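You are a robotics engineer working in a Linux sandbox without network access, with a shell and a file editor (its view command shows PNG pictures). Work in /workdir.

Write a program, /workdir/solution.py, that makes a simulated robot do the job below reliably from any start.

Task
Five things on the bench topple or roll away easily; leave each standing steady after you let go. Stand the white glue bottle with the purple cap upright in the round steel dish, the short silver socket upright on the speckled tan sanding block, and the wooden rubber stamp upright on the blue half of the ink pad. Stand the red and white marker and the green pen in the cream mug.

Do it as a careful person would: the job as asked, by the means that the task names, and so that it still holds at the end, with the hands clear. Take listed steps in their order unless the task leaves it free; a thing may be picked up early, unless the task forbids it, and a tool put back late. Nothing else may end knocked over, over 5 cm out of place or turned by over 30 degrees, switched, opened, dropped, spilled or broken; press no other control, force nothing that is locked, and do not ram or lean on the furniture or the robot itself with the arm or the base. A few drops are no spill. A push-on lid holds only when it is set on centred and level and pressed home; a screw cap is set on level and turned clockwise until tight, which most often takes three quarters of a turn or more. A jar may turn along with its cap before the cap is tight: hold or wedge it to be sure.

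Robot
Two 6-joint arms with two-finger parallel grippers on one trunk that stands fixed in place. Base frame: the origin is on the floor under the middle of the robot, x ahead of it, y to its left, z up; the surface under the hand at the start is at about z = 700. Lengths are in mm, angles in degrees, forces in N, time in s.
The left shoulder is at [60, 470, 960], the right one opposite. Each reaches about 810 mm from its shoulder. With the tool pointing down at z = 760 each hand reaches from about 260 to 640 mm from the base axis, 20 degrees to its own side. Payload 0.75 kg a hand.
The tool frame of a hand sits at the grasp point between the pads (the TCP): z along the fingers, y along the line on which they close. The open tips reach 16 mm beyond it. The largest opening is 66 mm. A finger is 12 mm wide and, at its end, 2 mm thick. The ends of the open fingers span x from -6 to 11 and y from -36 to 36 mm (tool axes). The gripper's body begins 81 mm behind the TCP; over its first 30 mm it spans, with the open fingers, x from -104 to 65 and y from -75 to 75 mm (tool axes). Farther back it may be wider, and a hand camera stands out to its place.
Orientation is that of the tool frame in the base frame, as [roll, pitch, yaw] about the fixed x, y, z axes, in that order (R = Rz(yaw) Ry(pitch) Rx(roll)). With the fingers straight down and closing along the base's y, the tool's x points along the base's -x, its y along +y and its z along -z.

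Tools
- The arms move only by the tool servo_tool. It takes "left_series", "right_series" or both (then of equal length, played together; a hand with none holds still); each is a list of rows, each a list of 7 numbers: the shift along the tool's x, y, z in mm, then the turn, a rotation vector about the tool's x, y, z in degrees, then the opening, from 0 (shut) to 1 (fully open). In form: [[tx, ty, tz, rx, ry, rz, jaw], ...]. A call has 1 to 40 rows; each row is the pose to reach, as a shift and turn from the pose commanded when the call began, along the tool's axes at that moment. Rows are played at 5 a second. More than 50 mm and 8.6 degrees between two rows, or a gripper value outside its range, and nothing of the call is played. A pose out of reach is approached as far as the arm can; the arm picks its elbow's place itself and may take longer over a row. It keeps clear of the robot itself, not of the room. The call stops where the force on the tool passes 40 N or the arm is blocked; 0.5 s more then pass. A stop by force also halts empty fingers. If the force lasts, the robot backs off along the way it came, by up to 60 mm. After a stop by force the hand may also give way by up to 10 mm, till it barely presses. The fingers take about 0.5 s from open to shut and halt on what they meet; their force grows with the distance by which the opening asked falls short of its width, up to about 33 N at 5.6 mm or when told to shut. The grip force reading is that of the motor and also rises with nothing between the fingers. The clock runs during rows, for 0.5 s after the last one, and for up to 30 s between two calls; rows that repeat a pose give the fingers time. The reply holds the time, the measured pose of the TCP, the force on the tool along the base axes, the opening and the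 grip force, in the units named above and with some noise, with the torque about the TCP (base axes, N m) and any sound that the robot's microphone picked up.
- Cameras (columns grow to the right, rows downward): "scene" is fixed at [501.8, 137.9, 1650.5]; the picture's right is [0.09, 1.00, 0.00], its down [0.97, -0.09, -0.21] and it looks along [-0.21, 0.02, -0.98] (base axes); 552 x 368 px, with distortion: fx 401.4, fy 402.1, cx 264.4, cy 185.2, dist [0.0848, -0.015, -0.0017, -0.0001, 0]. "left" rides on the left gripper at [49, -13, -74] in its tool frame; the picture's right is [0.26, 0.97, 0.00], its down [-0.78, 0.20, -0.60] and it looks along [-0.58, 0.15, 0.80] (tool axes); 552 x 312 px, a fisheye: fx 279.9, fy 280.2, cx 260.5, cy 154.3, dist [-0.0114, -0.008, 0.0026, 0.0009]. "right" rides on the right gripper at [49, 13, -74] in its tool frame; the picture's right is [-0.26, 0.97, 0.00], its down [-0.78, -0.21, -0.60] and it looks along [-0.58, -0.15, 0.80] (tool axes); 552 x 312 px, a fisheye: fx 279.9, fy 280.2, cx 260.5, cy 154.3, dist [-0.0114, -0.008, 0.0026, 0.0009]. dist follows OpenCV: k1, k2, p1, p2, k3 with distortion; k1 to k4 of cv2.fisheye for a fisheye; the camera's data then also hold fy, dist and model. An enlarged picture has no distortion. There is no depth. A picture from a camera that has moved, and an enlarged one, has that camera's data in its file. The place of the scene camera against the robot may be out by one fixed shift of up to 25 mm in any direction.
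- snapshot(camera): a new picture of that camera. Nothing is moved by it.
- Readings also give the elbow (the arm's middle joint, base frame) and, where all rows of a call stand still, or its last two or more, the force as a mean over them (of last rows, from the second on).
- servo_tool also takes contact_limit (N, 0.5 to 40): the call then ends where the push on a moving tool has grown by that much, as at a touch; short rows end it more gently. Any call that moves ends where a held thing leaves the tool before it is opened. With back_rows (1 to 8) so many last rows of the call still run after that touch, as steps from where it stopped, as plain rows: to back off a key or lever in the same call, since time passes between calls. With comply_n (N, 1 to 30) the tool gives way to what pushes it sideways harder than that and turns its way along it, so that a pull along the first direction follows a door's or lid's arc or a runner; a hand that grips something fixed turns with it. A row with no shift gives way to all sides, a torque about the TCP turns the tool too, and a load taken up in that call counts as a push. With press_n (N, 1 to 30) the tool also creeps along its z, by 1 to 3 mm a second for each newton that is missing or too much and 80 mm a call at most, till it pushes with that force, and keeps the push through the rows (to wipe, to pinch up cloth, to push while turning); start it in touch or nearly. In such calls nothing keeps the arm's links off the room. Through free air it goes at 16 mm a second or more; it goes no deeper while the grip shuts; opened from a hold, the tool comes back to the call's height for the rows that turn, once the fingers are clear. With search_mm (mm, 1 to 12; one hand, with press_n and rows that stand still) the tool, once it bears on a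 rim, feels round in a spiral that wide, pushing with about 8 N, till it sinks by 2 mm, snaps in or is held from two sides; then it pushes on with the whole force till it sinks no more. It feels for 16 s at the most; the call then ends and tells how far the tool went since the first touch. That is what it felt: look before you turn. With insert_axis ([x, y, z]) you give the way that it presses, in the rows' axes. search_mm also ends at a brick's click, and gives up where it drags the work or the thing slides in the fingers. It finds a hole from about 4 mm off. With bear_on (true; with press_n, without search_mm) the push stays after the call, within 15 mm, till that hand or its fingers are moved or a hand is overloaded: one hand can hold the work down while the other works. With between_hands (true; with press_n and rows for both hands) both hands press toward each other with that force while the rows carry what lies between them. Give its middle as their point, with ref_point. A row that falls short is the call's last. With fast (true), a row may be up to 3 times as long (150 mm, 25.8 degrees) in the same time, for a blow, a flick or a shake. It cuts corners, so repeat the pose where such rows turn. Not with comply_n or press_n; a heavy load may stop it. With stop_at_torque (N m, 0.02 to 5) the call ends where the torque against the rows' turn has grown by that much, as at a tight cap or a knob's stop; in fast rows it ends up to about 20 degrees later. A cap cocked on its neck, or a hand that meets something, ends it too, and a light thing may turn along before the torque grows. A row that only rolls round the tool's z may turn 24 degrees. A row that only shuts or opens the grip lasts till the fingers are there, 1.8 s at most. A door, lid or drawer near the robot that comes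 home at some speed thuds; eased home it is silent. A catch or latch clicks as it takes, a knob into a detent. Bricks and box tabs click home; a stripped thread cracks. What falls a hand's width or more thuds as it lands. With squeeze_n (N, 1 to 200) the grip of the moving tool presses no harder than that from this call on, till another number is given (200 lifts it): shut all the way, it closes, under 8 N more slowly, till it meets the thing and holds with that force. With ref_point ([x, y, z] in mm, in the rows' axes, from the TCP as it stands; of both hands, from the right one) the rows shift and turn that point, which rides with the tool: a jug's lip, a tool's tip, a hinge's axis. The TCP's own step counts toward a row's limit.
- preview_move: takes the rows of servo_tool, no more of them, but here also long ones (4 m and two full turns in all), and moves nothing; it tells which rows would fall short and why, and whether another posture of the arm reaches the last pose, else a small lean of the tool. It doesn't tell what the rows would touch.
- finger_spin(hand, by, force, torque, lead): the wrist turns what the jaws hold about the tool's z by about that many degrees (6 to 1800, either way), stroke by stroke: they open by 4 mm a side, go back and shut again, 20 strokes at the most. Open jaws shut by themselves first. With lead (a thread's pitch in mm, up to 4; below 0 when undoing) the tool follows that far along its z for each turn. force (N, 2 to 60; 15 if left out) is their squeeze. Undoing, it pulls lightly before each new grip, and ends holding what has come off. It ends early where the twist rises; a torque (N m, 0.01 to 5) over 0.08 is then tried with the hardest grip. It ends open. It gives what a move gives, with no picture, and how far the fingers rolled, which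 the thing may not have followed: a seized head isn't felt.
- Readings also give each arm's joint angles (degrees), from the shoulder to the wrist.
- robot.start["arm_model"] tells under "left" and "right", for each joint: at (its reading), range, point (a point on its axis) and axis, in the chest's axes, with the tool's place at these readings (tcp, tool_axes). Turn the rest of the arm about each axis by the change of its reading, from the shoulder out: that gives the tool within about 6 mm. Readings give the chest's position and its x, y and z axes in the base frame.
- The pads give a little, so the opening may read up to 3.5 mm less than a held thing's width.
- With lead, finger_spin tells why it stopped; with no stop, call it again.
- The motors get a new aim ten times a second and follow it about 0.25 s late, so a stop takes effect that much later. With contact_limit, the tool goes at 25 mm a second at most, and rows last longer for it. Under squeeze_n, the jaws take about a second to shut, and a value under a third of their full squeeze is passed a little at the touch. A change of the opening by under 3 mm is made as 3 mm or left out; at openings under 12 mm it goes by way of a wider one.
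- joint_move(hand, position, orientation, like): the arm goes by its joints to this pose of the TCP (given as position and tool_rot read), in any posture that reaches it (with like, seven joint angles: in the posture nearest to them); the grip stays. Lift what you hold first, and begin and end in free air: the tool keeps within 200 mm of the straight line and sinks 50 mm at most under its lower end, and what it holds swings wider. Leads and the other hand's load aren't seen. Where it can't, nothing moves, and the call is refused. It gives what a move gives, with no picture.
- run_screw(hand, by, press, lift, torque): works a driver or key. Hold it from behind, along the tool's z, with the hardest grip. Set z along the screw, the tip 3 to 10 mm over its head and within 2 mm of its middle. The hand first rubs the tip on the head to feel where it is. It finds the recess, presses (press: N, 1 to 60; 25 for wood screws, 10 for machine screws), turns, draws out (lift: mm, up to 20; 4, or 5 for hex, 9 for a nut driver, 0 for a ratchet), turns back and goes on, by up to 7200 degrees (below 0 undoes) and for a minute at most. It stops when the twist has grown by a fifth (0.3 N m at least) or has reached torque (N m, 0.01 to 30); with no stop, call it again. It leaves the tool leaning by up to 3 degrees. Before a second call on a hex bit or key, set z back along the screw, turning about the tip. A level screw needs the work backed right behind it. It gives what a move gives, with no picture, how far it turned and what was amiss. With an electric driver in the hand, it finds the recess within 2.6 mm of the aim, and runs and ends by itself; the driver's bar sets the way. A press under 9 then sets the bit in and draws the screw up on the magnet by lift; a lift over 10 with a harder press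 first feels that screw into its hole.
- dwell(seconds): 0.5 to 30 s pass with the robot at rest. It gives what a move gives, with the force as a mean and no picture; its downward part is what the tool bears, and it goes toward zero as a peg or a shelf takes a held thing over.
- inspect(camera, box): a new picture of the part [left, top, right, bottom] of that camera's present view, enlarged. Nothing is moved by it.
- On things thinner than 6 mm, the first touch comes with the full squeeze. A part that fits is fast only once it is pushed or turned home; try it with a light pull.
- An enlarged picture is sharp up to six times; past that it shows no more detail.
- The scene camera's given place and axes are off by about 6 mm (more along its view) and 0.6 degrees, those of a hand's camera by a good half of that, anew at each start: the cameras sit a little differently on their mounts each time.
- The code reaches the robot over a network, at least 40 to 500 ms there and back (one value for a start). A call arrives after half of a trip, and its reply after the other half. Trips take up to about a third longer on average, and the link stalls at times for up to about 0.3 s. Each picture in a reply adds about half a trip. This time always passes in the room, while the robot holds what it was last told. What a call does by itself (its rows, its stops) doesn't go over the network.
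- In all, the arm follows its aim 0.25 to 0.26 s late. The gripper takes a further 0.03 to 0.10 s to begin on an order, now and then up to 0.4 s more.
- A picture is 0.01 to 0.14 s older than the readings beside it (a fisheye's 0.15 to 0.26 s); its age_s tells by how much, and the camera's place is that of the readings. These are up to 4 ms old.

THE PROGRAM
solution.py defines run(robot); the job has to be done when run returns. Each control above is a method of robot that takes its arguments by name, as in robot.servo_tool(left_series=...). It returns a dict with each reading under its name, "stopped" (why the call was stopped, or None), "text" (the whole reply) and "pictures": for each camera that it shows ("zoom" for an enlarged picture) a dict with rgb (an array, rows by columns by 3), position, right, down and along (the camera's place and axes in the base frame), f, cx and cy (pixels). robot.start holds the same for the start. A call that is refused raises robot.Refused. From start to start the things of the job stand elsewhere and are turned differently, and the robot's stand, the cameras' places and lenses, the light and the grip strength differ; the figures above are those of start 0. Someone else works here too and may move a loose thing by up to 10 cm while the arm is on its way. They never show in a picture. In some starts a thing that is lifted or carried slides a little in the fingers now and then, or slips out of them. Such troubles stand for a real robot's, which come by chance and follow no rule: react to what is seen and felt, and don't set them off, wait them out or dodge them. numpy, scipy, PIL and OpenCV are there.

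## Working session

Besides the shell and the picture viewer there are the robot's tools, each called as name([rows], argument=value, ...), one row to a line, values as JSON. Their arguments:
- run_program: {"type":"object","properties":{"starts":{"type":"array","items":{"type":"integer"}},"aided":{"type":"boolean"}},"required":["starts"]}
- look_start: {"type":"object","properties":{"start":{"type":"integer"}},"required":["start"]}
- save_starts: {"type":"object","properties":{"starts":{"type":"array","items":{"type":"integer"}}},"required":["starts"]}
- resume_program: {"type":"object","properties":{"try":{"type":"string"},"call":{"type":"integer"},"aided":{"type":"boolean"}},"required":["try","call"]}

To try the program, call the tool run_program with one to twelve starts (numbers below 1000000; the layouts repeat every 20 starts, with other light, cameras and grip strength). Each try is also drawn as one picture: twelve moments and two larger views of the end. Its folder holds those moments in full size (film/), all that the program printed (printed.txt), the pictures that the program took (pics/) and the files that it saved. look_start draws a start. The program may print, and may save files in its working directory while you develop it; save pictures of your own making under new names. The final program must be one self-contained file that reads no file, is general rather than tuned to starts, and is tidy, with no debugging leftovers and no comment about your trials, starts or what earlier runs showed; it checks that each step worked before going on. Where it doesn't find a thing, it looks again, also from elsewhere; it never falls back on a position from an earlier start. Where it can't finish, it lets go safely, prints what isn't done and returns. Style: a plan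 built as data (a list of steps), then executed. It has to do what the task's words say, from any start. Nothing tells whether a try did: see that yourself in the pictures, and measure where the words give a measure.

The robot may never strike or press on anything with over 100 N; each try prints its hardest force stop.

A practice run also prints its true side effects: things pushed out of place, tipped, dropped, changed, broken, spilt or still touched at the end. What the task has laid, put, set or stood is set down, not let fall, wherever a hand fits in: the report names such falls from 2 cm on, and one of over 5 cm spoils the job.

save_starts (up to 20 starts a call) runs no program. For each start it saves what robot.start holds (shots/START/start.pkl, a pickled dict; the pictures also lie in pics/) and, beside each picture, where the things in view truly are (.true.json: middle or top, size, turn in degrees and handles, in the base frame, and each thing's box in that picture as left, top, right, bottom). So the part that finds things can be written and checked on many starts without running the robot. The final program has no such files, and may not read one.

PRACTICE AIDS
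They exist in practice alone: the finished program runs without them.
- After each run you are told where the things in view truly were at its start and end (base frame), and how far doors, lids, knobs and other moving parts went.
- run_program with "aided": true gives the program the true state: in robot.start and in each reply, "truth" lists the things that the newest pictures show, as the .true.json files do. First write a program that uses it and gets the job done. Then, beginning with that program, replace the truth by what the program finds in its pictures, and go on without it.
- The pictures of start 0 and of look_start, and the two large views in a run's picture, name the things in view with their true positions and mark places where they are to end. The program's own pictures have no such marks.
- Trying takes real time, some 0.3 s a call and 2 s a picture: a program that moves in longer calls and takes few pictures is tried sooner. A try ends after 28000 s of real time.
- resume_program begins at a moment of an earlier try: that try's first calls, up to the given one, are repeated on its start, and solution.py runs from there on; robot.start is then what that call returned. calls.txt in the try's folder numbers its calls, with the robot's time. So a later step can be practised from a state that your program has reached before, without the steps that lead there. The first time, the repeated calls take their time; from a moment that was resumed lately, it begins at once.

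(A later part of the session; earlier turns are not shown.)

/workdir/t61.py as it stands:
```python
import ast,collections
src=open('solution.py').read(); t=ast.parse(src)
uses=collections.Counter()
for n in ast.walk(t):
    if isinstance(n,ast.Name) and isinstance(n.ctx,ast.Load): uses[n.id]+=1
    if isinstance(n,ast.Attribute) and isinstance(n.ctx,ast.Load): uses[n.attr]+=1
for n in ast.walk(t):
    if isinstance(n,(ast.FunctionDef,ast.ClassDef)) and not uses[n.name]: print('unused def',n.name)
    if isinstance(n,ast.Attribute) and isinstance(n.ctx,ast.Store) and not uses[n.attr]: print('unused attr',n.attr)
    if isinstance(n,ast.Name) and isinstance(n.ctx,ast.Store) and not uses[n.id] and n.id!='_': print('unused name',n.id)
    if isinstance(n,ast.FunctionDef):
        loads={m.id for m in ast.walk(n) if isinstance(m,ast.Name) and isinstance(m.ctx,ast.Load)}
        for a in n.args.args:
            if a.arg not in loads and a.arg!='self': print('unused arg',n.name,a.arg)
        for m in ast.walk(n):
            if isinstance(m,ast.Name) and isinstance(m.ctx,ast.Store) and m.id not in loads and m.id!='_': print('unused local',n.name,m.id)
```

```bash
cd /workdir && ./build.sh dev && wc -l solution.py src/*.py && awk 'length>119{print FILENAME": "FNR": "length}' src/*.py; python3 t61.py; cat build.sh; cat dev/tail.py
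```

```text
1812 solution.py
  1812 solution.py
   105 src/a_base.py
    63 src/b_things.py
   230 src/c1_view.py
   167 src/c2_find.py
    68 src/d_kin.py
   308 src/e_arm.py
   291 src/f_bench.py
   261 src/g_plan.py
   242 src/h_job.py
  3547 total
unused def __post_init__
unused def __init__
unused def __init__
unused def __init__
unused def __init__
unused name _follow
unused def __init__
unused def __getattr__
#!/bin/sh
# ./build.sh [dev]
cd /workdir; cat src/*.py > solution.py; [ "$1" = dev ] && cat dev/tail.py >> solution.py; python3 -c "import ast;ast.parse(open('solution.py').read())"; wc -l solution.py


# ---- dev only
import pickle as _pk, time as _tm
_T=[]; _run=run; _LOG=[]; _ST={'n':0}
def _f(a,n=1): return np.array2string(np.round(np.asarray(a,float),n),separator=' ',max_line_width=300,suppress_small=True,formatter={'float':lambda v:f'{v:.{n}f}'})
def _tr(*a): _T.append(f"[{_ST['n']}] "+' '.join(str(x) for x in a))
def _wrap(owner,name,fmt):
    f=getattr(owner,name) if not isinstance(owner,dict) else owner[name]
    def g(*a,**k):
        try: r=f(*a,**k)
        except Exception as e: _tr(name,'EXC',repr(e)[:150]); raise
        s=fmt(r,*a,**k)
        if s is not None: _tr(name,s)
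        return r
    if isinstance(owner,dict): owner[name]=g
    else: setattr(owner,name,g)
def _tilt(T): return round(float(np.degrees(np.arccos(np.clip(-T[2,2],-1,1)))*(1 if T[2,0]<=0 else -1)))
_wrap(Arm,'follow',lambda r,a,path,pace,free=True: f"{a.side[0]} p{pace:.0f}{'' if free else ' touch'} at {_f(a.pose[:3,3],0)} miss {_f(twist(a.true_pose(path[-1],a.error),a.pose)[:3])} dq {_f(a.joints-path[-1],2)} h {_f(a.heading,0)} gap {a.gap} F {_f(_ST['last'][a.side+'_ft_force'],0)}")
_wrap(Arm,'believe',lambda r,a,q,g,s,n: f"{r} {_f(twist(g,s))} sd {_f(np.sqrt(np.diag(n))[:3])} lens {_f((a.lens-a.mount)[:3,3])}")
_wrap(Arm,'look',lambda r,a,m: None if r else 'FAILED')
_wrap(Arm,'set_fingers',lambda r,a,o,p: f"{o} -> {a.gap}")
_wrap(Arm,'touch_down',lambda r,a,T,d: f"{r if r is None else round(r,1)} after {_f(twist(T,a.pose)[:3])}")
_wrap(Arm,'felt',lambda r,a: f"{_f(r)} z {a.pose[2,3]:.1f}")
_rf=refit
def refit(v,u,k,p,*a):
    r=_rf(v,u,k,p,*a); _ST['fit']=(r,p); return r
_wrap(Bench,'verdict',lambda r,b,v,n: f"{n} {'scene' if v.pose[2,3]>1500 else 'hand'} {r} "+(lambda x: f"score {x[0].score:.2f} shown {x[0].shown:.2f} d {_f(middle_of(n,x[0].pose)-middle_of(n,x[1]))}" if x else '')(_ST.pop('fit',None)))
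_wrap(Bench,'spot',lambda r,b,v,u,n: f"{n} {r.score:.2f} {r.shown:.2f} {_f(middle_of(n,r.pose),0)} z{r.pose[2,2]:.2f}" if b.first_view else None)
_wrap(Bench,'survey',lambda r,b: ' '.join(f"{n}{_f(middle_of(n,p),0)}" for n,p in b.poses.items()))
_wrap(globals(),'plan_move',lambda r,b,n,w: f"{n}->{r[1]} {r[0].arm.side} cost {r[0].cost:.1f} tilt {_tilt(b.poses[n]@np.linalg.inv(r[0].hold))}>{_tilt(r[0].goal@np.linalg.inv(r[0].hold))} q {_f(r[0].arm.joints_for(b.poses[n]@np.linalg.inv(r[0].hold)),0)} {_f(r[0].arm.joints_for(r[0].goal@np.linalg.inv(r[0].hold)),0)}")
_wl=Arm.watch_load
def _watch(a,v,t):
    h=a.hold; _wl(a,v,t)
    if h is not a.hold: _tr('HOLD',a.held,_f(middle_of(a.held,t@a.hold)-middle_of(a.held,t@h)),_f(twist(h,a.hold)[3:]))
Arm.watch_load=_watch
_wrap(Bench,'review',lambda r,b,p,but: None if r else 'MOVED')
_ARMS=[]
_wrap(Arm,'__init__',lambda r,a,*x: _ARMS.append(a))
_wrap(Arm,'look',lambda r,a,m: _LOG[-1][2].update(state=dict(held=a.held,hold=a.hold,pose=a.pose,lens=a.lens,gap=a.gap,side=a.side,poses=dict(_ST['bench'].poses))))
_wrap(Bench,'__init__',lambda r,b,*x: _ST.update(bench=b))
_wrap(Bench,'scale',lambda r,b,v: _LOG[0][2].update(eye=b.eye))
DROPS={}
_follow=Arm.follow; _play=Arm.play
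def _play2(a,commands,openings):
    if a.held in DROPS and len(commands)>8 and np.linalg.norm((commands[-1]-commands[0])[:2,3])>60:
        k=int(len(commands)*DROPS.pop(a.held)); _tr('DROP',a.held,_f(middle_of(a.held,a.base(a.error)@commands[k]@a.hold),0))
        commands=commands[:k+5]; openings=list(openings[:k])+[60]*3+[0]*2; commands=commands+commands[-1:]*4; openings=(openings+[0]*9)[:len(commands)]
    _play(a,commands,openings)
Arm.play=_play2
class _Rec:
    def __init__(s,r): 
        s.r=r; s.start=dict(r.start); s.Refused=r.Refused
        if len(s.start.get('pictures',{}))<3:
            s.start=dict(r.dwell(seconds=0.5)); s.start['pictures']={c:r.snapshot(camera=c)['pictures'][c] for c in('scene','left','right')}
        _LOG.append(('start',{},dict(s.start)))
    def __getattr__(s,n):
        f=getattr(s.r,n)
        def g(**k):
            _ST['n']+=1
            try: o=f(**k)
            except s.Refused as e: _LOG.append((n,k,{'refused':str(e)})); raise
            if 'left_position' in o: _ST['last']=o
            if o.get('truth'):
                for t in o['truth']:
                    if 'screw' in t['name'] and 'plate' in t['name']: continue
                    c=np.array(t.get('centre',t.get('top',[0,0,0])),float); key=(t['name'],'top' in t); old=_ST.get(key)
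                    if old is not None and np.abs(old-c).max()>4 and not any(a.held and a.held[:4] in t['name'] for a in _ARMS): _tr('TRUTH',t['name'],_f(old,0),'->',_f(c,0),'tilt',t.get('tilt'))
                    if old is None or np.abs(old-c).max()>4: _ST[key]=c
            if o.get('stopped'): _tr('STOPPED',o['stopped'])
            _LOG.append((n,k,{**o,'pictures':{c:{**p,'rgb':cv2.imencode('.png',p['rgb'])[1]} for c,p in o.get('pictures',{}).items()}})); return o
        return g
def run(robot):
    t=_tm.time()
    try: _run(_Rec(robot))
    finally:
        print('calls',_ST['n'],'time',_ST['last']['time'],'real',round(_tm.time()-t)); open('trace.txt','w').write('\n'.join(_T)+'\n'); _pk.dump(_LOG,open('log.pkl','wb'))
```

```bash
cd /workdir && cat src/a_base.py src/b_things.py src/c1_view.py
```

```text
"""Stand the glue bottle, the socket and the stamp on their places, and two pens in the mug.

The scene camera finds the things and maps the grain of the bench top. A hand's camera matches
that grain, which tells where the hand truly is among the things. Lengths are in mm, angles in
degrees; a pose is a 4 x 4 matrix in the frame of that map, where the bench top is at z = BENCH.
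"""
from dataclasses import dataclass, replace
from itertools import islice

import cv2
import numpy as np
from scipy.optimize import least_squares
from scipy.spatial import cKDTree
from scipy.spatial.transform import Rotation

PLAN = [
    ("bottle", "dish"),
    ("socket", "block"),
    ("stamp", "pad"),
    ("marker", "mug"),
    ("pen", "mug"),
]
TRIES_PER_STEP = 9
BENCH = 700.0


class Setback(Exception):
    """A move or a check came out otherwise than planned."""


# ---------------------------------------------------------------------------------- geometry

UP = np.array([0.0, 0.0, 1.0])


def turn(x=0.0, y=0.0, z=0.0):
    """The pose that only turns, by a rotation vector."""
    T = np.eye(4)
    T[:3, :3] = cv2.Rodrigues(np.radians([x, y, z], dtype=float))[0]
    return T


def shift(x=0.0, y=0.0, z=0.0):
    """The pose that only shifts."""
    T = np.eye(4)
    T[:3, 3] = x, y, z
    return T


def carried(T, points):
    """Points given in the frame (or frames) T, in the frame that T is given in."""
    return points @ np.swapaxes(T[..., :3, :3], -1, -2) + T[..., None, :3, 3]


def twist(A, B):
    """The shift and the rotation vector, along the common axes, that lead from pose A to B."""
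    spin = Rotation.from_matrix(B[:3, :3] @ A[:3, :3].T).as_rotvec(degrees=True)
    return np.r_[B[:3, 3] - A[:3, 3], spin]


def nudged(T, step):
    """Pose T after a twist."""
    return shift(*(T[:3, 3] + step[:3])) @ turn(*step[3:]) @ shift(*-T[:3, 3]) @ T


def line(A, B, spacing=5.0, angle=2.0):
    """Poses on the straight way from A to B."""
    step = twist(A, B)
    count = int(max(np.linalg.norm(step[:3]) / spacing, np.linalg.norm(step[3:]) / angle)) + 2
    return np.array([nudged(A, step * part) for part in np.linspace(0, 1, count)])


def spaced(low, high, spacing):
    return np.linspace(low, high, int(np.ceil(abs(high - low) / spacing)) + 1)


def grid(xs, ys, zs):
    return np.stack(np.meshgrid(xs, ys, zs, indexing="ij"), -1).reshape(-1, 3).astype(float)


def circle(radius, z, count):
    angle = np.linspace(0, 2 * np.pi, count, endpoint=False)
    return np.c_[radius * np.cos(angle), radius * np.sin(angle), np.full(count, float(z))]


def lathed(*profile):
    """Points all over the round body with these (radius, z) corners."""
    rings = [np.linspace(a, b, int(np.hypot(*np.subtract(a, b)) / 8) + 2) for a, b in zip(profile, profile[1:])]
    return np.vstack([circle(radius, z, max(12, int(radius))) for radius, z in np.unique(np.vstack(rings), axis=0)])


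def brick(xs, ys, zs, spacing=8.0):
    """Points all over the box with these (low, high) sides."""
    points = grid(*(spaced(*side, spacing) for side in (xs, ys, zs)))
    return points[((points == points.min(0)) | (points == points.max(0))).any(1)]


def blur(image, sigma):
    return cv2.GaussianBlur(image, (0, 0), sigma)


def ramp(value, low, high):
    return np.clip((value - low) / (high - low), 0, 1)


# ------------------------------------------------------------------------------------ things

@dataclass
class Kind:
    """A thing in its own frame: it stands on the origin, with z up."""

    parts: list             # (colour, points) of its convex parts; the first colour is sought
    rings: tuple = ()       # (radius, z) of round edges, by which bare steel is found
    period: float = 360.0   # the turn about z after which it looks the same; 0 if it is round
    lying: tuple = ()       # the poses in which it may lie on a level through the origin
    stands: bool = True     # whether it stands by itself
    grips: tuple = ()       # heights at which the fingers may take it
    width: float = 0.0      # its width there
    lowest_tip: float = 0.0  # when it stands, the fingertips stay this far above its foot
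    load: float = 0.0       # its mass in kg
    seat: float = 0.0       # the height of the surface that it offers to other things

    def __post_init__(self):
        self.cloud = np.vstack([points for _, points in self.parts])
        self.rests = [np.eye(4)] * self.stands + list(self.lying)


def laid(axis_height, length, lean=0.0):
    """The pose of a thing that lies on its side, with the middle of its axis over the origin."""
    return shift(z=axis_height) @ turn(x=90 - lean) @ shift(z=-length / 2)


OVAL = np.array([1.0, 0.636, 1.0])
KINDS = {
    "pad": Kind([("blue", brick((-49.5, 49.5), (-30.5, 30.5), (13.5, 14))),
                 ("other", brick((-54, 54), (-35, 35), (0, 6)))], period=180, seat=14),
    "block": Kind([("wood", brick((-55, 55), (-31, 31), (0, 29.5)))], period=180, seat=30),
    "mug": Kind([("cream", lathed((37, 0), (39.5, 4), (39.5, 95))),
                 ("cream", brick((39, 70), (-6, 6), (74, 82))),
                 ("cream", brick((68, 75), (-6, 6), (40, 74))),
                 ("cream", brick((39, 66), (-6, 6), (22, 32)))], seat=10),
    "dish": Kind([("other", lathed((63, 0), (75, 42)))], rings=((74.6, 42), (63, 14)), period=0, seat=14),
    "bottle": Kind([("purple", lathed((14.5, 130), (14.5, 146), (6.5, 151))),
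                    ("purple", lathed((6.5, 151), (3, 175))),
                    ("white", np.vstack([lathed((33, 85), (33, 102), (26, 116)) * OVAL, circle(14, 129, 14)])),
                    ("any", lathed((31, 0), (33, 5), (33, 85)) * OVAL)],
                   period=180, lying=(laid(21, 175),), grips=(139,), width=29, lowest_tip=130, load=0.25),
    "stamp": Kind([("wood", lathed((7.5, 37), (14, 52), (15.5, 60), (13.5, 69), (8, 75), (1, 77))),
                   ("wood", lathed((8.7, 15), (7.5, 37))),
                   ("wood", brick((-31, 31), (-15, 15), (10, 15))),
                   ("any", brick((-31, 31), (-15, 15), (0, 10))),
                   ("red", brick((-29, 29), (-13, 13), (0, 0)))],
                  period=180, lying=(laid(15.5, 77), laid(22, 77, -18) @ turn(z=90)),
                  grips=(60,), width=31, lowest_tip=40, load=0.05),
    "marker": Kind([("red", lathed((9, 91), (9, 134), (7, 139))),
                    ("red", lathed((7.5, 0), (8.5, 8))),
                    ("white", lathed((8.5, 8), (8.5, 89)))],
                   lying=(laid(9, 139),), stands=False, grips=(112, 27), width=18, load=0.02),
    "pen": Kind([("green", lathed((5, 50), (5, 133))),
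                 ("dark", lathed((4.5, 16), (5, 50))),
                 ("other", lathed((0.5, 0), (4, 16))),
                 ("other", lathed((2, 133), (2, 142)))],
                lying=(laid(5, 142),), stands=False, grips=(116, 28), width=10, load=0.01),
    "socket": Kind([("other", lathed((13, 0), (13, 28)))], rings=((9.3, 14),), period=0,
                   grips=(17,), width=24, lowest_tip=7, load=0.07),
}


# ---------------------------------------------------------------------------------- pictures

# colour: hue, its tolerance, and the saturations between which it fades in, against the bench
COLOURS = {
    "purple": (57, 24, 0.15, 0.40),
    "red": (-3, 24, 0.20, 0.55),
    "green": (-133, 32, 0.12, 0.35),
    "blue": (122, 20, 0.25, 0.55),
    "wood": (-54, 24, 0.14, 0.30),
    "cream": (-64, 32, 0.04, 0.11),
}
BENCH_TINT = np.array([-0.06, 0.0])


def camera_pose(picture):
    left, _, right = np.linalg.svd(np.array([picture["right"], picture["down"], picture["along"]], float).T)
    T = shift(*picture["position"])
    T[:3, :3] = left @ right
    return T


def tint_of(rgb):
    """Log red and log blue over green."""
    level = np.log(rgb.astype(np.float32) + 10)
    return level[..., ::2] - level[..., 1:2]


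def bench_tone(pixels):
    """The tint and the grey level of the bench top, which many of these pixels show."""
    tint, grey = tint_of(pixels), pixels.mean(1)
    plain = (grey > 60) & (grey < 225) & (np.abs(tint - BENCH_TINT).max(1) < 0.13)
    if plain.sum() < 200:
        return BENCH_TINT, 130.0
    return np.median(tint[plain], axis=0), np.median(grey[plain])


class View:
    """A picture without distortion, its camera's pose, and the pixels that the robot leaves open."""

    def __init__(self, rgb, pose, f, centre):
        self.rgb, self.pose, self.f, self.centre = rgb, pose, f, np.array(centre, float)
        self.open = (blur(rgb.max(2), 1.5) > 0).astype(np.uint8)
        self.shades = {}

    def project(self, points):
        local = (points - self.pose[:3, 3]) @ self.pose[:3, :3]
        return local[..., :2] / np.maximum(local[..., 2:], 3.0) * self.f + self.centre

    def depth(self, points):
        return (points - self.pose[:3, 3]) @ self.pose[:3, 2]

    def rays(self, pixels):
        """The directions in which pixels look, each one unit deep."""
        flat = (pixels - self.centre) / self.f
        return flat @ self.pose[:3, :2].T + self.pose[:3, 2]

    def on_level(self, pixels, z):
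        rays = self.rays(pixels)
        return self.pose[:3, 3] + rays * (z - self.pose[2, 3]) / np.minimum(rays[..., 2:], -0.02)

    def paint(self, mask, points, value, margin=0.0):
        """Fill the outline of a convex body, grown by a margin, in a mask of this picture."""
        depth = self.depth(points)
        if depth.max() > 3.0:
            hull = cv2.convexHull(np.clip(self.project(points[depth > 3.0]), -4000, 4000).round().astype(np.int32))
            cv2.fillConvexPoly(mask, hull, value)
            if margin:
                cv2.polylines(mask, [hull], True, value, int(2 * margin * self.f / max(depth.mean(), 40)) + 1)

    def from_above(self, image, low, size, z):
        """An image of this view redrawn on a level, one pixel a millimetre, rows along x."""
        points = grid(low[0] + np.arange(size[0]), low[1] + np.arange(size[1]), [z]).reshape(*size, 3)
        pixels = self.project(points).astype(np.float32)
        return cv2.remap(image, pixels, None, cv2.INTER_LINEAR)

    def shade(self, colour):
        """How well each pixel matches a colour, from 0 to 1."""
        if not self.shades:
            soft = blur(self.rgb.astype(np.float32), 0.8)
            bench_tint, bench_grey = bench_tone(self.rgb[self.open > 0][::7])
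            red, blue = np.moveaxis(tint_of(soft) - bench_tint, 2, 0)
            glare = ramp(soft.max(2), 205, 255)
            hue, saturation = np.degrees(np.arctan2(blue, red)), np.hypot(red, blue) * (1 + glare)
            for name, (middle, tolerance, faint, full) in COLOURS.items():
                off = np.abs((hue - middle + 180) % 360 - 180)
                self.shades[name] = ramp(-off, -tolerance - 10, -tolerance + 6) * ramp(saturation, faint, full)
            self.shades["blue"] *= ramp(soft[..., 2] / bench_grey, 0.6, 0.9)
            self.shades["cream"] *= ramp(-saturation, -0.50, -0.36) * ramp(soft[..., 0] / bench_grey, 0.3, 0.5)
            reach = 5 + 10 * self.f / (self.pose[2, 3] - BENCH)
            violet = ramp(-np.abs(hue), -65, -50) * ramp(saturation, 0.12, 0.18)    # varnish that mirrors the ink
            for name, sheen in ("cream", glare), ("wood", np.maximum(glare, violet)):
                nearby = cv2.dilate(blur(self.shades[name], 2.0), np.ones((int(reach), int(reach))))
                self.shades[name] = np.maximum(self.shades[name], np.minimum(sheen, nearby))
            self.shades["dark"] = ramp(-soft[..., 1] / bench_grey, -0.95, -0.55)
            self.shades["white"] = (ramp(soft.min(2), 1.1 * bench_grey, min(1.5 * bench_grey, 240))
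                                    * np.maximum(ramp(-saturation, -0.25, -0.12), ramp(soft.min(2), 215, 240)))
        return self.shades[colour].astype(np.float32, copy=False)


def view_of(picture, pose):
    return View(picture["rgb"], pose, picture["f"], (picture["cx"], picture["cy"]))


def stitched(pictures, pose):
    """One view out of enlarged pictures that one camera took from one place."""
    f = np.median([picture["f"] for picture in pictures])
    corners = np.vstack([(np.array([(0, 0), p["rgb"].shape[1::-1]]) - (p["cx"], p["cy"])) * f / p["f"]
                         for p in pictures])
    centre, size = -corners.min(0), np.ptp(corners, axis=0).astype(int)
    total = np.zeros((size[1], size[0], 4), np.float32)
    for p in pictures:
        scale = f / p["f"]
        warp = np.c_[scale * np.eye(2), centre - scale * np.array([p["cx"], p["cy"]])]
        weight = np.outer(*(np.minimum(np.hanning(n + 2)[1:-1], 0.2) for n in p["rgb"].shape[:2]))[..., None]
        tile = np.dstack([p["rgb"] * weight, weight]).astype(np.float32)
        total += cv2.warpAffine(tile, warp, tuple(size))
    rgb = total[..., :3] / np.maximum(total[..., 3:], 1e-12)
    return View(rgb.round().clip(0, 255).astype(np.uint8), pose, f, centre)


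class BenchMap:
    """The grain of the bench top, by which a hand's camera tells where it is."""

    LOW, SIZE = np.array([120, -750]), np.array([800, 1500])

    def __init__(self):
        self.total = np.zeros(self.SIZE, np.float32)
        self.weight = np.zeros(self.SIZE, np.float32)

    @staticmethod
    def grain(view, bare, low, size):
        """The fine mottle of the bare bench from above, at an even contrast, and where it is seen."""
        sigma = 0.4 * view.f / (view.pose[2, 3] - BENCH + 40)
        level = np.log(view.from_above(blur(view.rgb.astype(np.float32), sigma), low, size, BENCH) + 6)
        grey = level.mean(2)
        soft = blur(grey, 1.2)
        slope = np.hypot(cv2.Sobel(soft, -1, 1, 0), cv2.Sobel(soft, -1, 0, 1)) / 8
        seen = ((view.from_above(bare, low, size, BENCH) > 0) & (slope < 0.022) & (soft > np.log(50))
                & (soft < np.log(240)) & (np.abs(blur(level - grey[..., None], 1.5)).max(2) < 0.16))
        seen = cv2.erode(seen.astype(np.float32), np.ones((5, 5)))

        def mean(image, sigma):
            return blur(image * seen, sigma) / (blur(seen, sigma) + 1e-4)

        mottle = mean(grey, 1.0) - mean(grey, 4.0)
        mottle -= mean(mottle, 4.0)
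        return np.clip(mottle / (np.sqrt(mean(mottle ** 2, 8.0)) + 0.0005), -2.5, 2.5) * seen, seen

    def add(self, view, bare):
        """Take in a view of the scene camera; give the mask of the bare bench in it."""
        mottle, seen = self.grain(view, bare, self.LOW, self.SIZE)
        self.total += mottle
        self.weight += seen
        return seen.astype(np.uint8)

    def matches(self, view, bare, reach, size):
        """Patches of the bench: where the view puts them, where the map has them, and how alike they are."""
        pixels = np.argwhere(bare[::12, ::12])[:, ::-1] * 12.0
        pixels = pixels[view.rays(pixels)[:, 2] < -0.28 * np.linalg.norm(view.rays(pixels), axis=1)]
        if len(pixels) < 30:
            return np.zeros((0, 5))
        ground = view.on_level(pixels, BENCH)[:, :2]
        low, high = (np.clip(np.percentile(ground, share, axis=0) + pad, self.LOW, self.LOW + self.SIZE).astype(int)
                     for share, pad in ((2, -10), (98, 10)))
        if (high - low).min() <= size:
            return np.zeros((0, 5))
        mottle, seen = self.grain(view, bare, low, high - low)
        stride = int(max(size / 3, np.sqrt(seen.sum() / 90)))
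        found = []
        for i in range(0, len(seen) - size, stride):
            for j in range(0, seen.shape[1] - size, stride):
                patch = np.s_[i:i + size, j:j + size]
                corner = low + (i, j) - self.LOW
                first, last = np.maximum(corner - reach, 0), corner + size + reach
                window = np.s_[first[0]:last[0], first[1]:last[1]]
                weight = self.weight[window]
                if seen[patch].mean() < 0.45 or weight.max() == 0:
                    continue
                shared = cv2.matchTemplate(np.minimum(weight, 1), seen[patch], cv2.TM_CCORR).clip(0.3 * size ** 2)
                alike = cv2.matchTemplate(self.total[window] / np.maximum(weight, 1), mottle[patch], cv2.TM_CCORR)
                place, height = peak(alike / np.sqrt(shared))
                if place is not None:
                    middle = np.argwhere(seen[patch]).mean(0)
                    quality = height / np.sqrt(shared[tuple(place.round().astype(int))])
                    found.append([*(low + (i, j) + middle), *(self.LOW + first + place + middle), quality])
        found = np.reshape(found, (-1, 5))
        return found[found[:, 4] > 0.22]

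    def register(self, view, bare, reach):
        """Move a view to where its grain matches the map; give that twist's covariance, or None."""
        guess, step = view.pose, np.zeros(6)
        for reach, size, tolerance in ((reach, 52, 5.0), (10, 40, 2.0), (5, 32, 1.0)):
            found = self.matches(view, bare, reach, size)
            if len(found) < 6:
                break
            pixels = view.project(np.c_[found[:, :2], np.full(len(found), BENCH)])
            _, agree = cv2.estimateAffine2D(found[:, :2].copy(), found[:, 2:4].copy(),
                                            ransacReprojThreshold=1.5 * tolerance + 0.04 * reach)
            agree = agree[:, 0] > 0

            def misses(step):
                view.pose = nudged(guess, step)
                return view.on_level(pixels, BENCH)[:, :2] - found[:, 2:4]

            def residuals(step):
                weighted = misses(step)[agree] * found[agree, 4:] / (0.25 * tolerance)
                return np.r_[weighted.ravel(), step[:3] / 20, step[3:] / 4]

            for _ in range(3):
                fit = least_squares(residuals, step, loss="soft_l1")
                step = fit.x
                agree = np.linalg.norm(misses(step), axis=1) < 1.3 * tolerance
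            if agree.sum() < 6:
                break
        else:
            if agree.mean() > 0.4:
                return 4 * np.linalg.inv(fit.jac.T @ fit.jac + 1e-4 * np.eye(6))
        view.pose = guess
        return None


def peak(surface):
    """The place of a surface's highest point, between its samples, and its height; None at an edge."""
    i, j = np.unravel_index(surface.argmax(), surface.shape)
    if not (0 < i < len(surface) - 1 and 0 < j < surface.shape[1] - 1):
        return None, surface[i, j]
    before, after = surface[[i - 1, i], [j, j - 1]], surface[[i + 1, i], [j, j + 1]]
    return (i, j) + 0.5 * (after - before) / (2 * surface[i, j] - before - after + 1e-9), surface[i, j]
```

```bash
cd /workdir && cat src/c2_find.py src/d_kin.py
```

```text
# ------------------------------------------------------------------------------------ fitting

SCATTER = np.arange(350) * 0.618034 % 1     # shares by which a long list is sampled evenly


def probes(view, kind, pose):
    """For each colour of a thing at this pose, points that the view shows on it and just beside it."""
    clouds = [carried(pose, points) for _, points in kind.parts]
    pixels = [view.project(cloud) for cloud in clouds]
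    depth = max(view.depth(np.vstack(clouds)).mean(), 40.0)
    low, high = np.vstack(pixels).min(0), np.vstack(pixels).max(0)
    scale = min(1.2 * depth / view.f, 200 / (high - low).max())
    low = low - 7 / scale
    labels = np.full(((high - low) * scale + 8).astype(int)[::-1], -1.0, np.float32)
    for i in np.argsort([-np.linalg.norm(cloud.mean(0) - view.pose[:3, 3]) for cloud in clouds]):
        hull = cv2.convexHull(((pixels[i] - low) * scale * 16).astype(np.int32))
        cv2.fillConvexPoly(labels, hull, int(i), shift=4)
    colours = np.array([colour for colour, _ in kind.parts] + ["other"])[labels.astype(int)]
    found = []
    for colour in dict.fromkeys(colour for colour, _ in kind.parts if colour not in ("any", "other")):
        on = (colours == colour).astype(np.uint8)
        beside = (cv2.dilate(on, np.ones((9, 9))) > on) & (colours != "any")
        deep = max(np.mean([view.depth(c).mean() for c, part in zip(clouds, kind.parts) if part[0] == colour]), 20)
        sets = []
        for mask in (on > cv2.erode(on, np.ones((13, 13))), beside):
            spots = np.argwhere(mask)[:, ::-1]
            if len(spots):
                spots = spots[np.unique((SCATTER * len(spots)).astype(int))]
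            sets.append(view.pose[:3, 3] + deep * view.rays(spots / scale + low))
        found.append((colour, *sets))
    return found


def colour_scores(view, usable, kind, pose, shifts):
    """How well a thing's colours fit at each of these level shifts, and how much of it would show."""
    scores, weights, shown = [], [], []
    for colour, *sets in probes(view, kind, pose):
        means = []
        for points in sets:
            if len(points) == 0:
                means.append(np.zeros((2, len(shifts))))
                continue
            pixels = view.project(points + shifts[:, None]).astype(np.float32)
            counts = cv2.remap(usable, pixels, None, cv2.INTER_NEAREST)
            match = cv2.remap(view.shade(colour), pixels, None, cv2.INTER_LINEAR)
            share = counts.mean(1)
            means.append(((match * counts).mean(1) / np.maximum(share, 0.5), share))
        scores.append(means[0][0] - means[1][0])
        weights.append(min(1, len(sets[0]) / 200) if weights else 2.5)
        shown.append(means[0][1])
    return np.average(scores, axis=0, weights=weights), shown[0]


def ring_scores(view, usable, kind, low, size, z):
    """How well a thing's round edges fit at each place of a level, and how much of them would show."""
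    scores, shown = [], []
    red, green, blue = np.moveaxis(np.log(view.rgb + np.float32(10)), 2, 0)
    tones = blur(np.dstack([green, 1.5 * (red - blue)]), 0.3 * view.f / (view.pose[2, 3] - z + 40))
    for radius, height in kind.rings:
        pad = int(radius) + 4
        frame = low - pad, np.add(size, 2 * pad), z + height
        level = blur(view.from_above(tones, *frame), 0.6)
        counts = cv2.erode(view.from_above(usable, *frame), np.ones((5, 5))).astype(np.float32)
        slope = (cv2.Sobel(level, -1, 0, 1) + 1j * cv2.Sobel(level, -1, 1, 0)) / 8
        edge = counts * (slope ** 2).sum(2) / ((np.abs(slope) ** 2).sum(2) + 0.015 ** 2)
        offset = np.add.outer(np.arange(-pad, pad + 1), 1j * np.arange(-pad, pad + 1))
        band = np.exp(-0.5 * (np.abs(offset) - radius) ** 2)
        radial = band * np.exp(2j * np.angle(offset)) / band.sum()
        share = cv2.filter2D(counts, -1, band / band.sum())[pad:-pad, pad:-pad]
        fit = sum(cv2.filter2D(np.float32(part(edge)), -1, part(radial)) for part in (np.real, np.imag))
        scores.append(fit[pad:-pad, pad:-pad] / np.maximum(share, 0.5))
        shown.append(share)
    return np.mean(scores, axis=0), np.mean(shown, axis=0)


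def spill(view, usable, kind, pose):
    """The share of a band round a thing that has its colour too, as it would round part of a larger one."""
    band = np.zeros_like(usable)
    for value, margin in (1, 14.0), (0, 6.0):
        for _, points in kind.parts:
            view.paint(band, carried(pose, points), value, margin)
    return (view.shade(kind.parts[0][0]) * band * usable).sum() / max(band.sum(), 1)


def evidence(view, kind, pose):
    """The pixels of its colour that a thing at this pose accounts for, less those that speak against it."""
    colour = kind.parts[0][0]
    body, edge, beside = masks = np.zeros((3, *view.open.shape), np.uint8)
    for mask, margin in zip(masks, (0.0, 1.5, 4.0)):
        for each, points in kind.parts:
            if each == colour:
                view.paint(mask, carried(pose, points), 1, margin)
    match = view.shade(colour)
    return (match * edge - match * (beside > edge) - (1 - match) * body * view.open / 2).sum()


@dataclass
class Sighting:
    pose: np.ndarray
    score: float    # 1 for a perfect fit of which at least half is shown
    shown: float    # the share of the thing that is open to the view


NOTHING = Sighting(np.eye(4), 0.0, 1.0)


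def best_of(fits):
    return max(fits, key=lambda fit: fit.score, default=NOTHING)


def best_near(view, usable, kind, pose, step, angles=(0,), hinge=None):
    """The best fit among some turns of a pose about a hinge's z, and a square of shifts across that."""
    if hinge is None:
        hinge = shift(*carried(pose, kind.cloud).mean(0) if pose[2, 2] < 0.99 else pose[:3, 3])
    shifts = grid(*[step * np.arange(-4, 5)] * 2, [0]) @ hinge[:3, :3].T
    fits = []
    for angle in angles:
        turned = hinge @ turn(z=angle) @ np.linalg.inv(hinge) @ pose
        scores, shown = colour_scores(view, usable, kind, turned, shifts)
        k = np.argmax(scores - 1e-4 * np.linalg.norm(shifts, axis=1))
        fits.append(Sighting(shift(*shifts[k]) @ turned, scores[k], shown[k]))
    return best_of(fits)


def refit(view, usable, kind, pose, hinge=None):
    """The best fit of a thing within a centimetre or so of a pose."""
    if kind.rings:
        low = pose[:2, 3].round() - 12
        scores, shown = ring_scores(view, usable, kind, low, (25, 25), pose[2, 3])
        place, score = peak(scores)
        if place is None:
            return Sighting(pose, min(scores[12, 12], 0.1), shown[12, 12])
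        return Sighting(shift(*(low + place), pose[2, 3]), score, shown[tuple(place.astype(int))])
    for step, angle in ((2.5, 8.0), (1.2, 4.0), (0.6, 2.0), (0.3, 1.0)):
        best = best_near(view, usable, kind, pose, step, angle * np.array([0, -1, 1, -2, 2]), hinge)
        pose = best.pose
    return best


def summits(surface, spacing, least):
    """The places of a surface's eight highest peaks."""
    tops = np.argwhere((surface == cv2.dilate(surface, np.ones((spacing, spacing)))) & (surface > least))
    return sorted(tops, key=lambda top: -surface[tuple(top)])[:8]


def search(view, usable, kind):
    """The best few fits of a thing anywhere in a view, resting in any way on the bench."""
    if kind.rings:
        scores, _ = ring_scores(view, usable, kind, BenchMap.LOW, BenchMap.SIZE, BENCH)
        return [Sighting(shift(*BenchMap.LOW + top, BENCH), scores[tuple(top)], 1.0)
                for top in summits(scores, 25, 0.2)]
    colour, points = kind.parts[0]
    small = cv2.resize(view.shade(colour) * usable, None, fx=0.25, fy=0.25, interpolation=cv2.INTER_AREA)
    sigma = np.sort(np.ptp(points, axis=0))[1] * 0.08 * view.f / (view.pose[2, 3] - BENCH)
    rough = []
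    for top in summits(blur(small, sigma) - 0.7 * blur(small, 2 * sigma), 9, 0.08):
        for rest in kind.rests:
            middle = carried(rest, points).mean(0)
            spot = view.on_level(top[::-1] * 4.0 + 1.5, BENCH + middle[2])
            if (spot[:2] > BenchMap.LOW).all() and (spot[:2] < BenchMap.LOW + BenchMap.SIZE).all():
                angles = np.arange(0, kind.period, 20) if rest[2, 2] > 0.99 else np.arange(0, 360, 12)
                fits = [best_near(view, usable, kind, shift(*spot) @ turn(z=angle) @ shift(*-middle) @ rest, 4.0)
                        for angle in angles]
                rough += [best_of(fits[:len(fits) // 2]), best_of(fits[len(fits) // 2:])]
    return sorted(rough, key=lambda fit: -fit.score)[:7]


# -------------------------------------------------------------------------------- kinematics

UPPER_ARM, FOREARM, HAND_LENGTH, ELBOW_OFFSET = 305.9, 300.0, 199.8, 11.23
JOINT_LOW = np.array([-150.0, -95.0, 46.0, -160.0, 12.0, -163.0])
JOINT_HIGH = np.array([150.0, 64.0, 160.0, 160.0, 118.0, 163.0])


def about(axis, angle):
    """Rotation matrices about the y (1) or the z (2) axis."""
    c, s = np.cos(np.radians(angle)), np.sin(np.radians(angle))
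    R = np.zeros(np.shape(angle) + (3, 3))
    i, j = (2, 0) if axis == 1 else (0, 1)
    R[..., axis, axis], R[..., i, i], R[..., j, j], R[..., j, i], R[..., i, j] = 1, c, c, s, -s
    return R


def forward(shoulder, q):
    """The tool's pose, and a point on each joint's axis and its direction, at joint angles q."""
    heading = about(2, q[..., 0])
    fore = heading @ about(1, q[..., 1] + q[..., 2])
    rolled = fore @ about(2, q[..., 3])
    R = rolled @ about(1, q[..., 4]) @ about(2, q[..., 5])
    elbow = shoulder + UPPER_ARM * (heading @ about(1, q[..., 1] + ELBOW_OFFSET))[..., 2]
    wrist = elbow + FOREARM * fore[..., 2]
    T = np.zeros(q.shape[:-1] + (4, 4))
    T[..., :3, :3], T[..., :3, 3], T[..., 3, 3] = R, wrist + HAND_LENGTH * R[..., 2], 1
    base = np.broadcast_to(shoulder, elbow.shape)
    points = np.stack([base, base, elbow, wrist, wrist, wrist], -2)
    axes = np.stack([heading[..., 2], heading[..., 1], heading[..., 1],
                     fore[..., 2], rolled[..., 1], R[..., 2]], -2)
    return T, points, axes


def inverse(shoulder, T):
    """Joint angles for tool poses, elbow up and wrist bent down; out of reach, the arm is straight."""
    d = T[..., :3, 3] - HAND_LENGTH * T[..., :3, 2] - shoulder
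    far = np.minimum(np.linalg.norm(d, axis=-1), UPPER_ARM + FOREARM)
    pitch = np.arctan2(np.hypot(d[..., 0], d[..., 1]), d[..., 2])

    def corner(a, b):
        return np.arccos(np.clip((a * a + far * far - b * b) / (2 * a * far), -1, 1))

    heading = np.degrees(np.arctan2(d[..., 1], d[..., 0]))
    upper = np.degrees(pitch - corner(UPPER_ARM, FOREARM)) - ELBOW_OFFSET
    fore = np.degrees(pitch + corner(FOREARM, UPPER_ARM))
    M = np.swapaxes(about(2, heading) @ about(1, fore), -1, -2) @ T[..., :3, :3]
    wrist = np.degrees([np.arctan2(M[..., 1, 2], M[..., 0, 2]), np.arccos(np.clip(M[..., 2, 2], -1, 1)),
                        np.arctan2(M[..., 2, 1], -M[..., 2, 0])])
    return np.stack([heading, upper, fore - upper, *wrist], -1)


def joint_room(q):
    """How far the joint nearest to a limit is from it."""
    return np.minimum(q - JOINT_LOW, JOINT_HIGH - q).min(-1)


def gravity(shoulder, q, load):
    """Roughly the torque (N m) that the arm's weight and a load (kg) put on each joint."""
    T, points, axes = forward(shoulder, q)
    tcp = T[..., :3, 3]
    torque = np.zeros(q.shape)
    for place, mass, joints in ((points[..., 2, :], 0.9, 2), (points[..., 3, :], 0.7, 3),
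                                (tcp - 120 * T[..., :3, 2], 0.7, 6), (tcp, load, 6)):
        moment = np.cross(place[..., None, :] - points, -UP) * mass * 9.81e-3
        torque[..., :joints] += (moment * axes).sum(-1)[..., :joints]
    return torque
```

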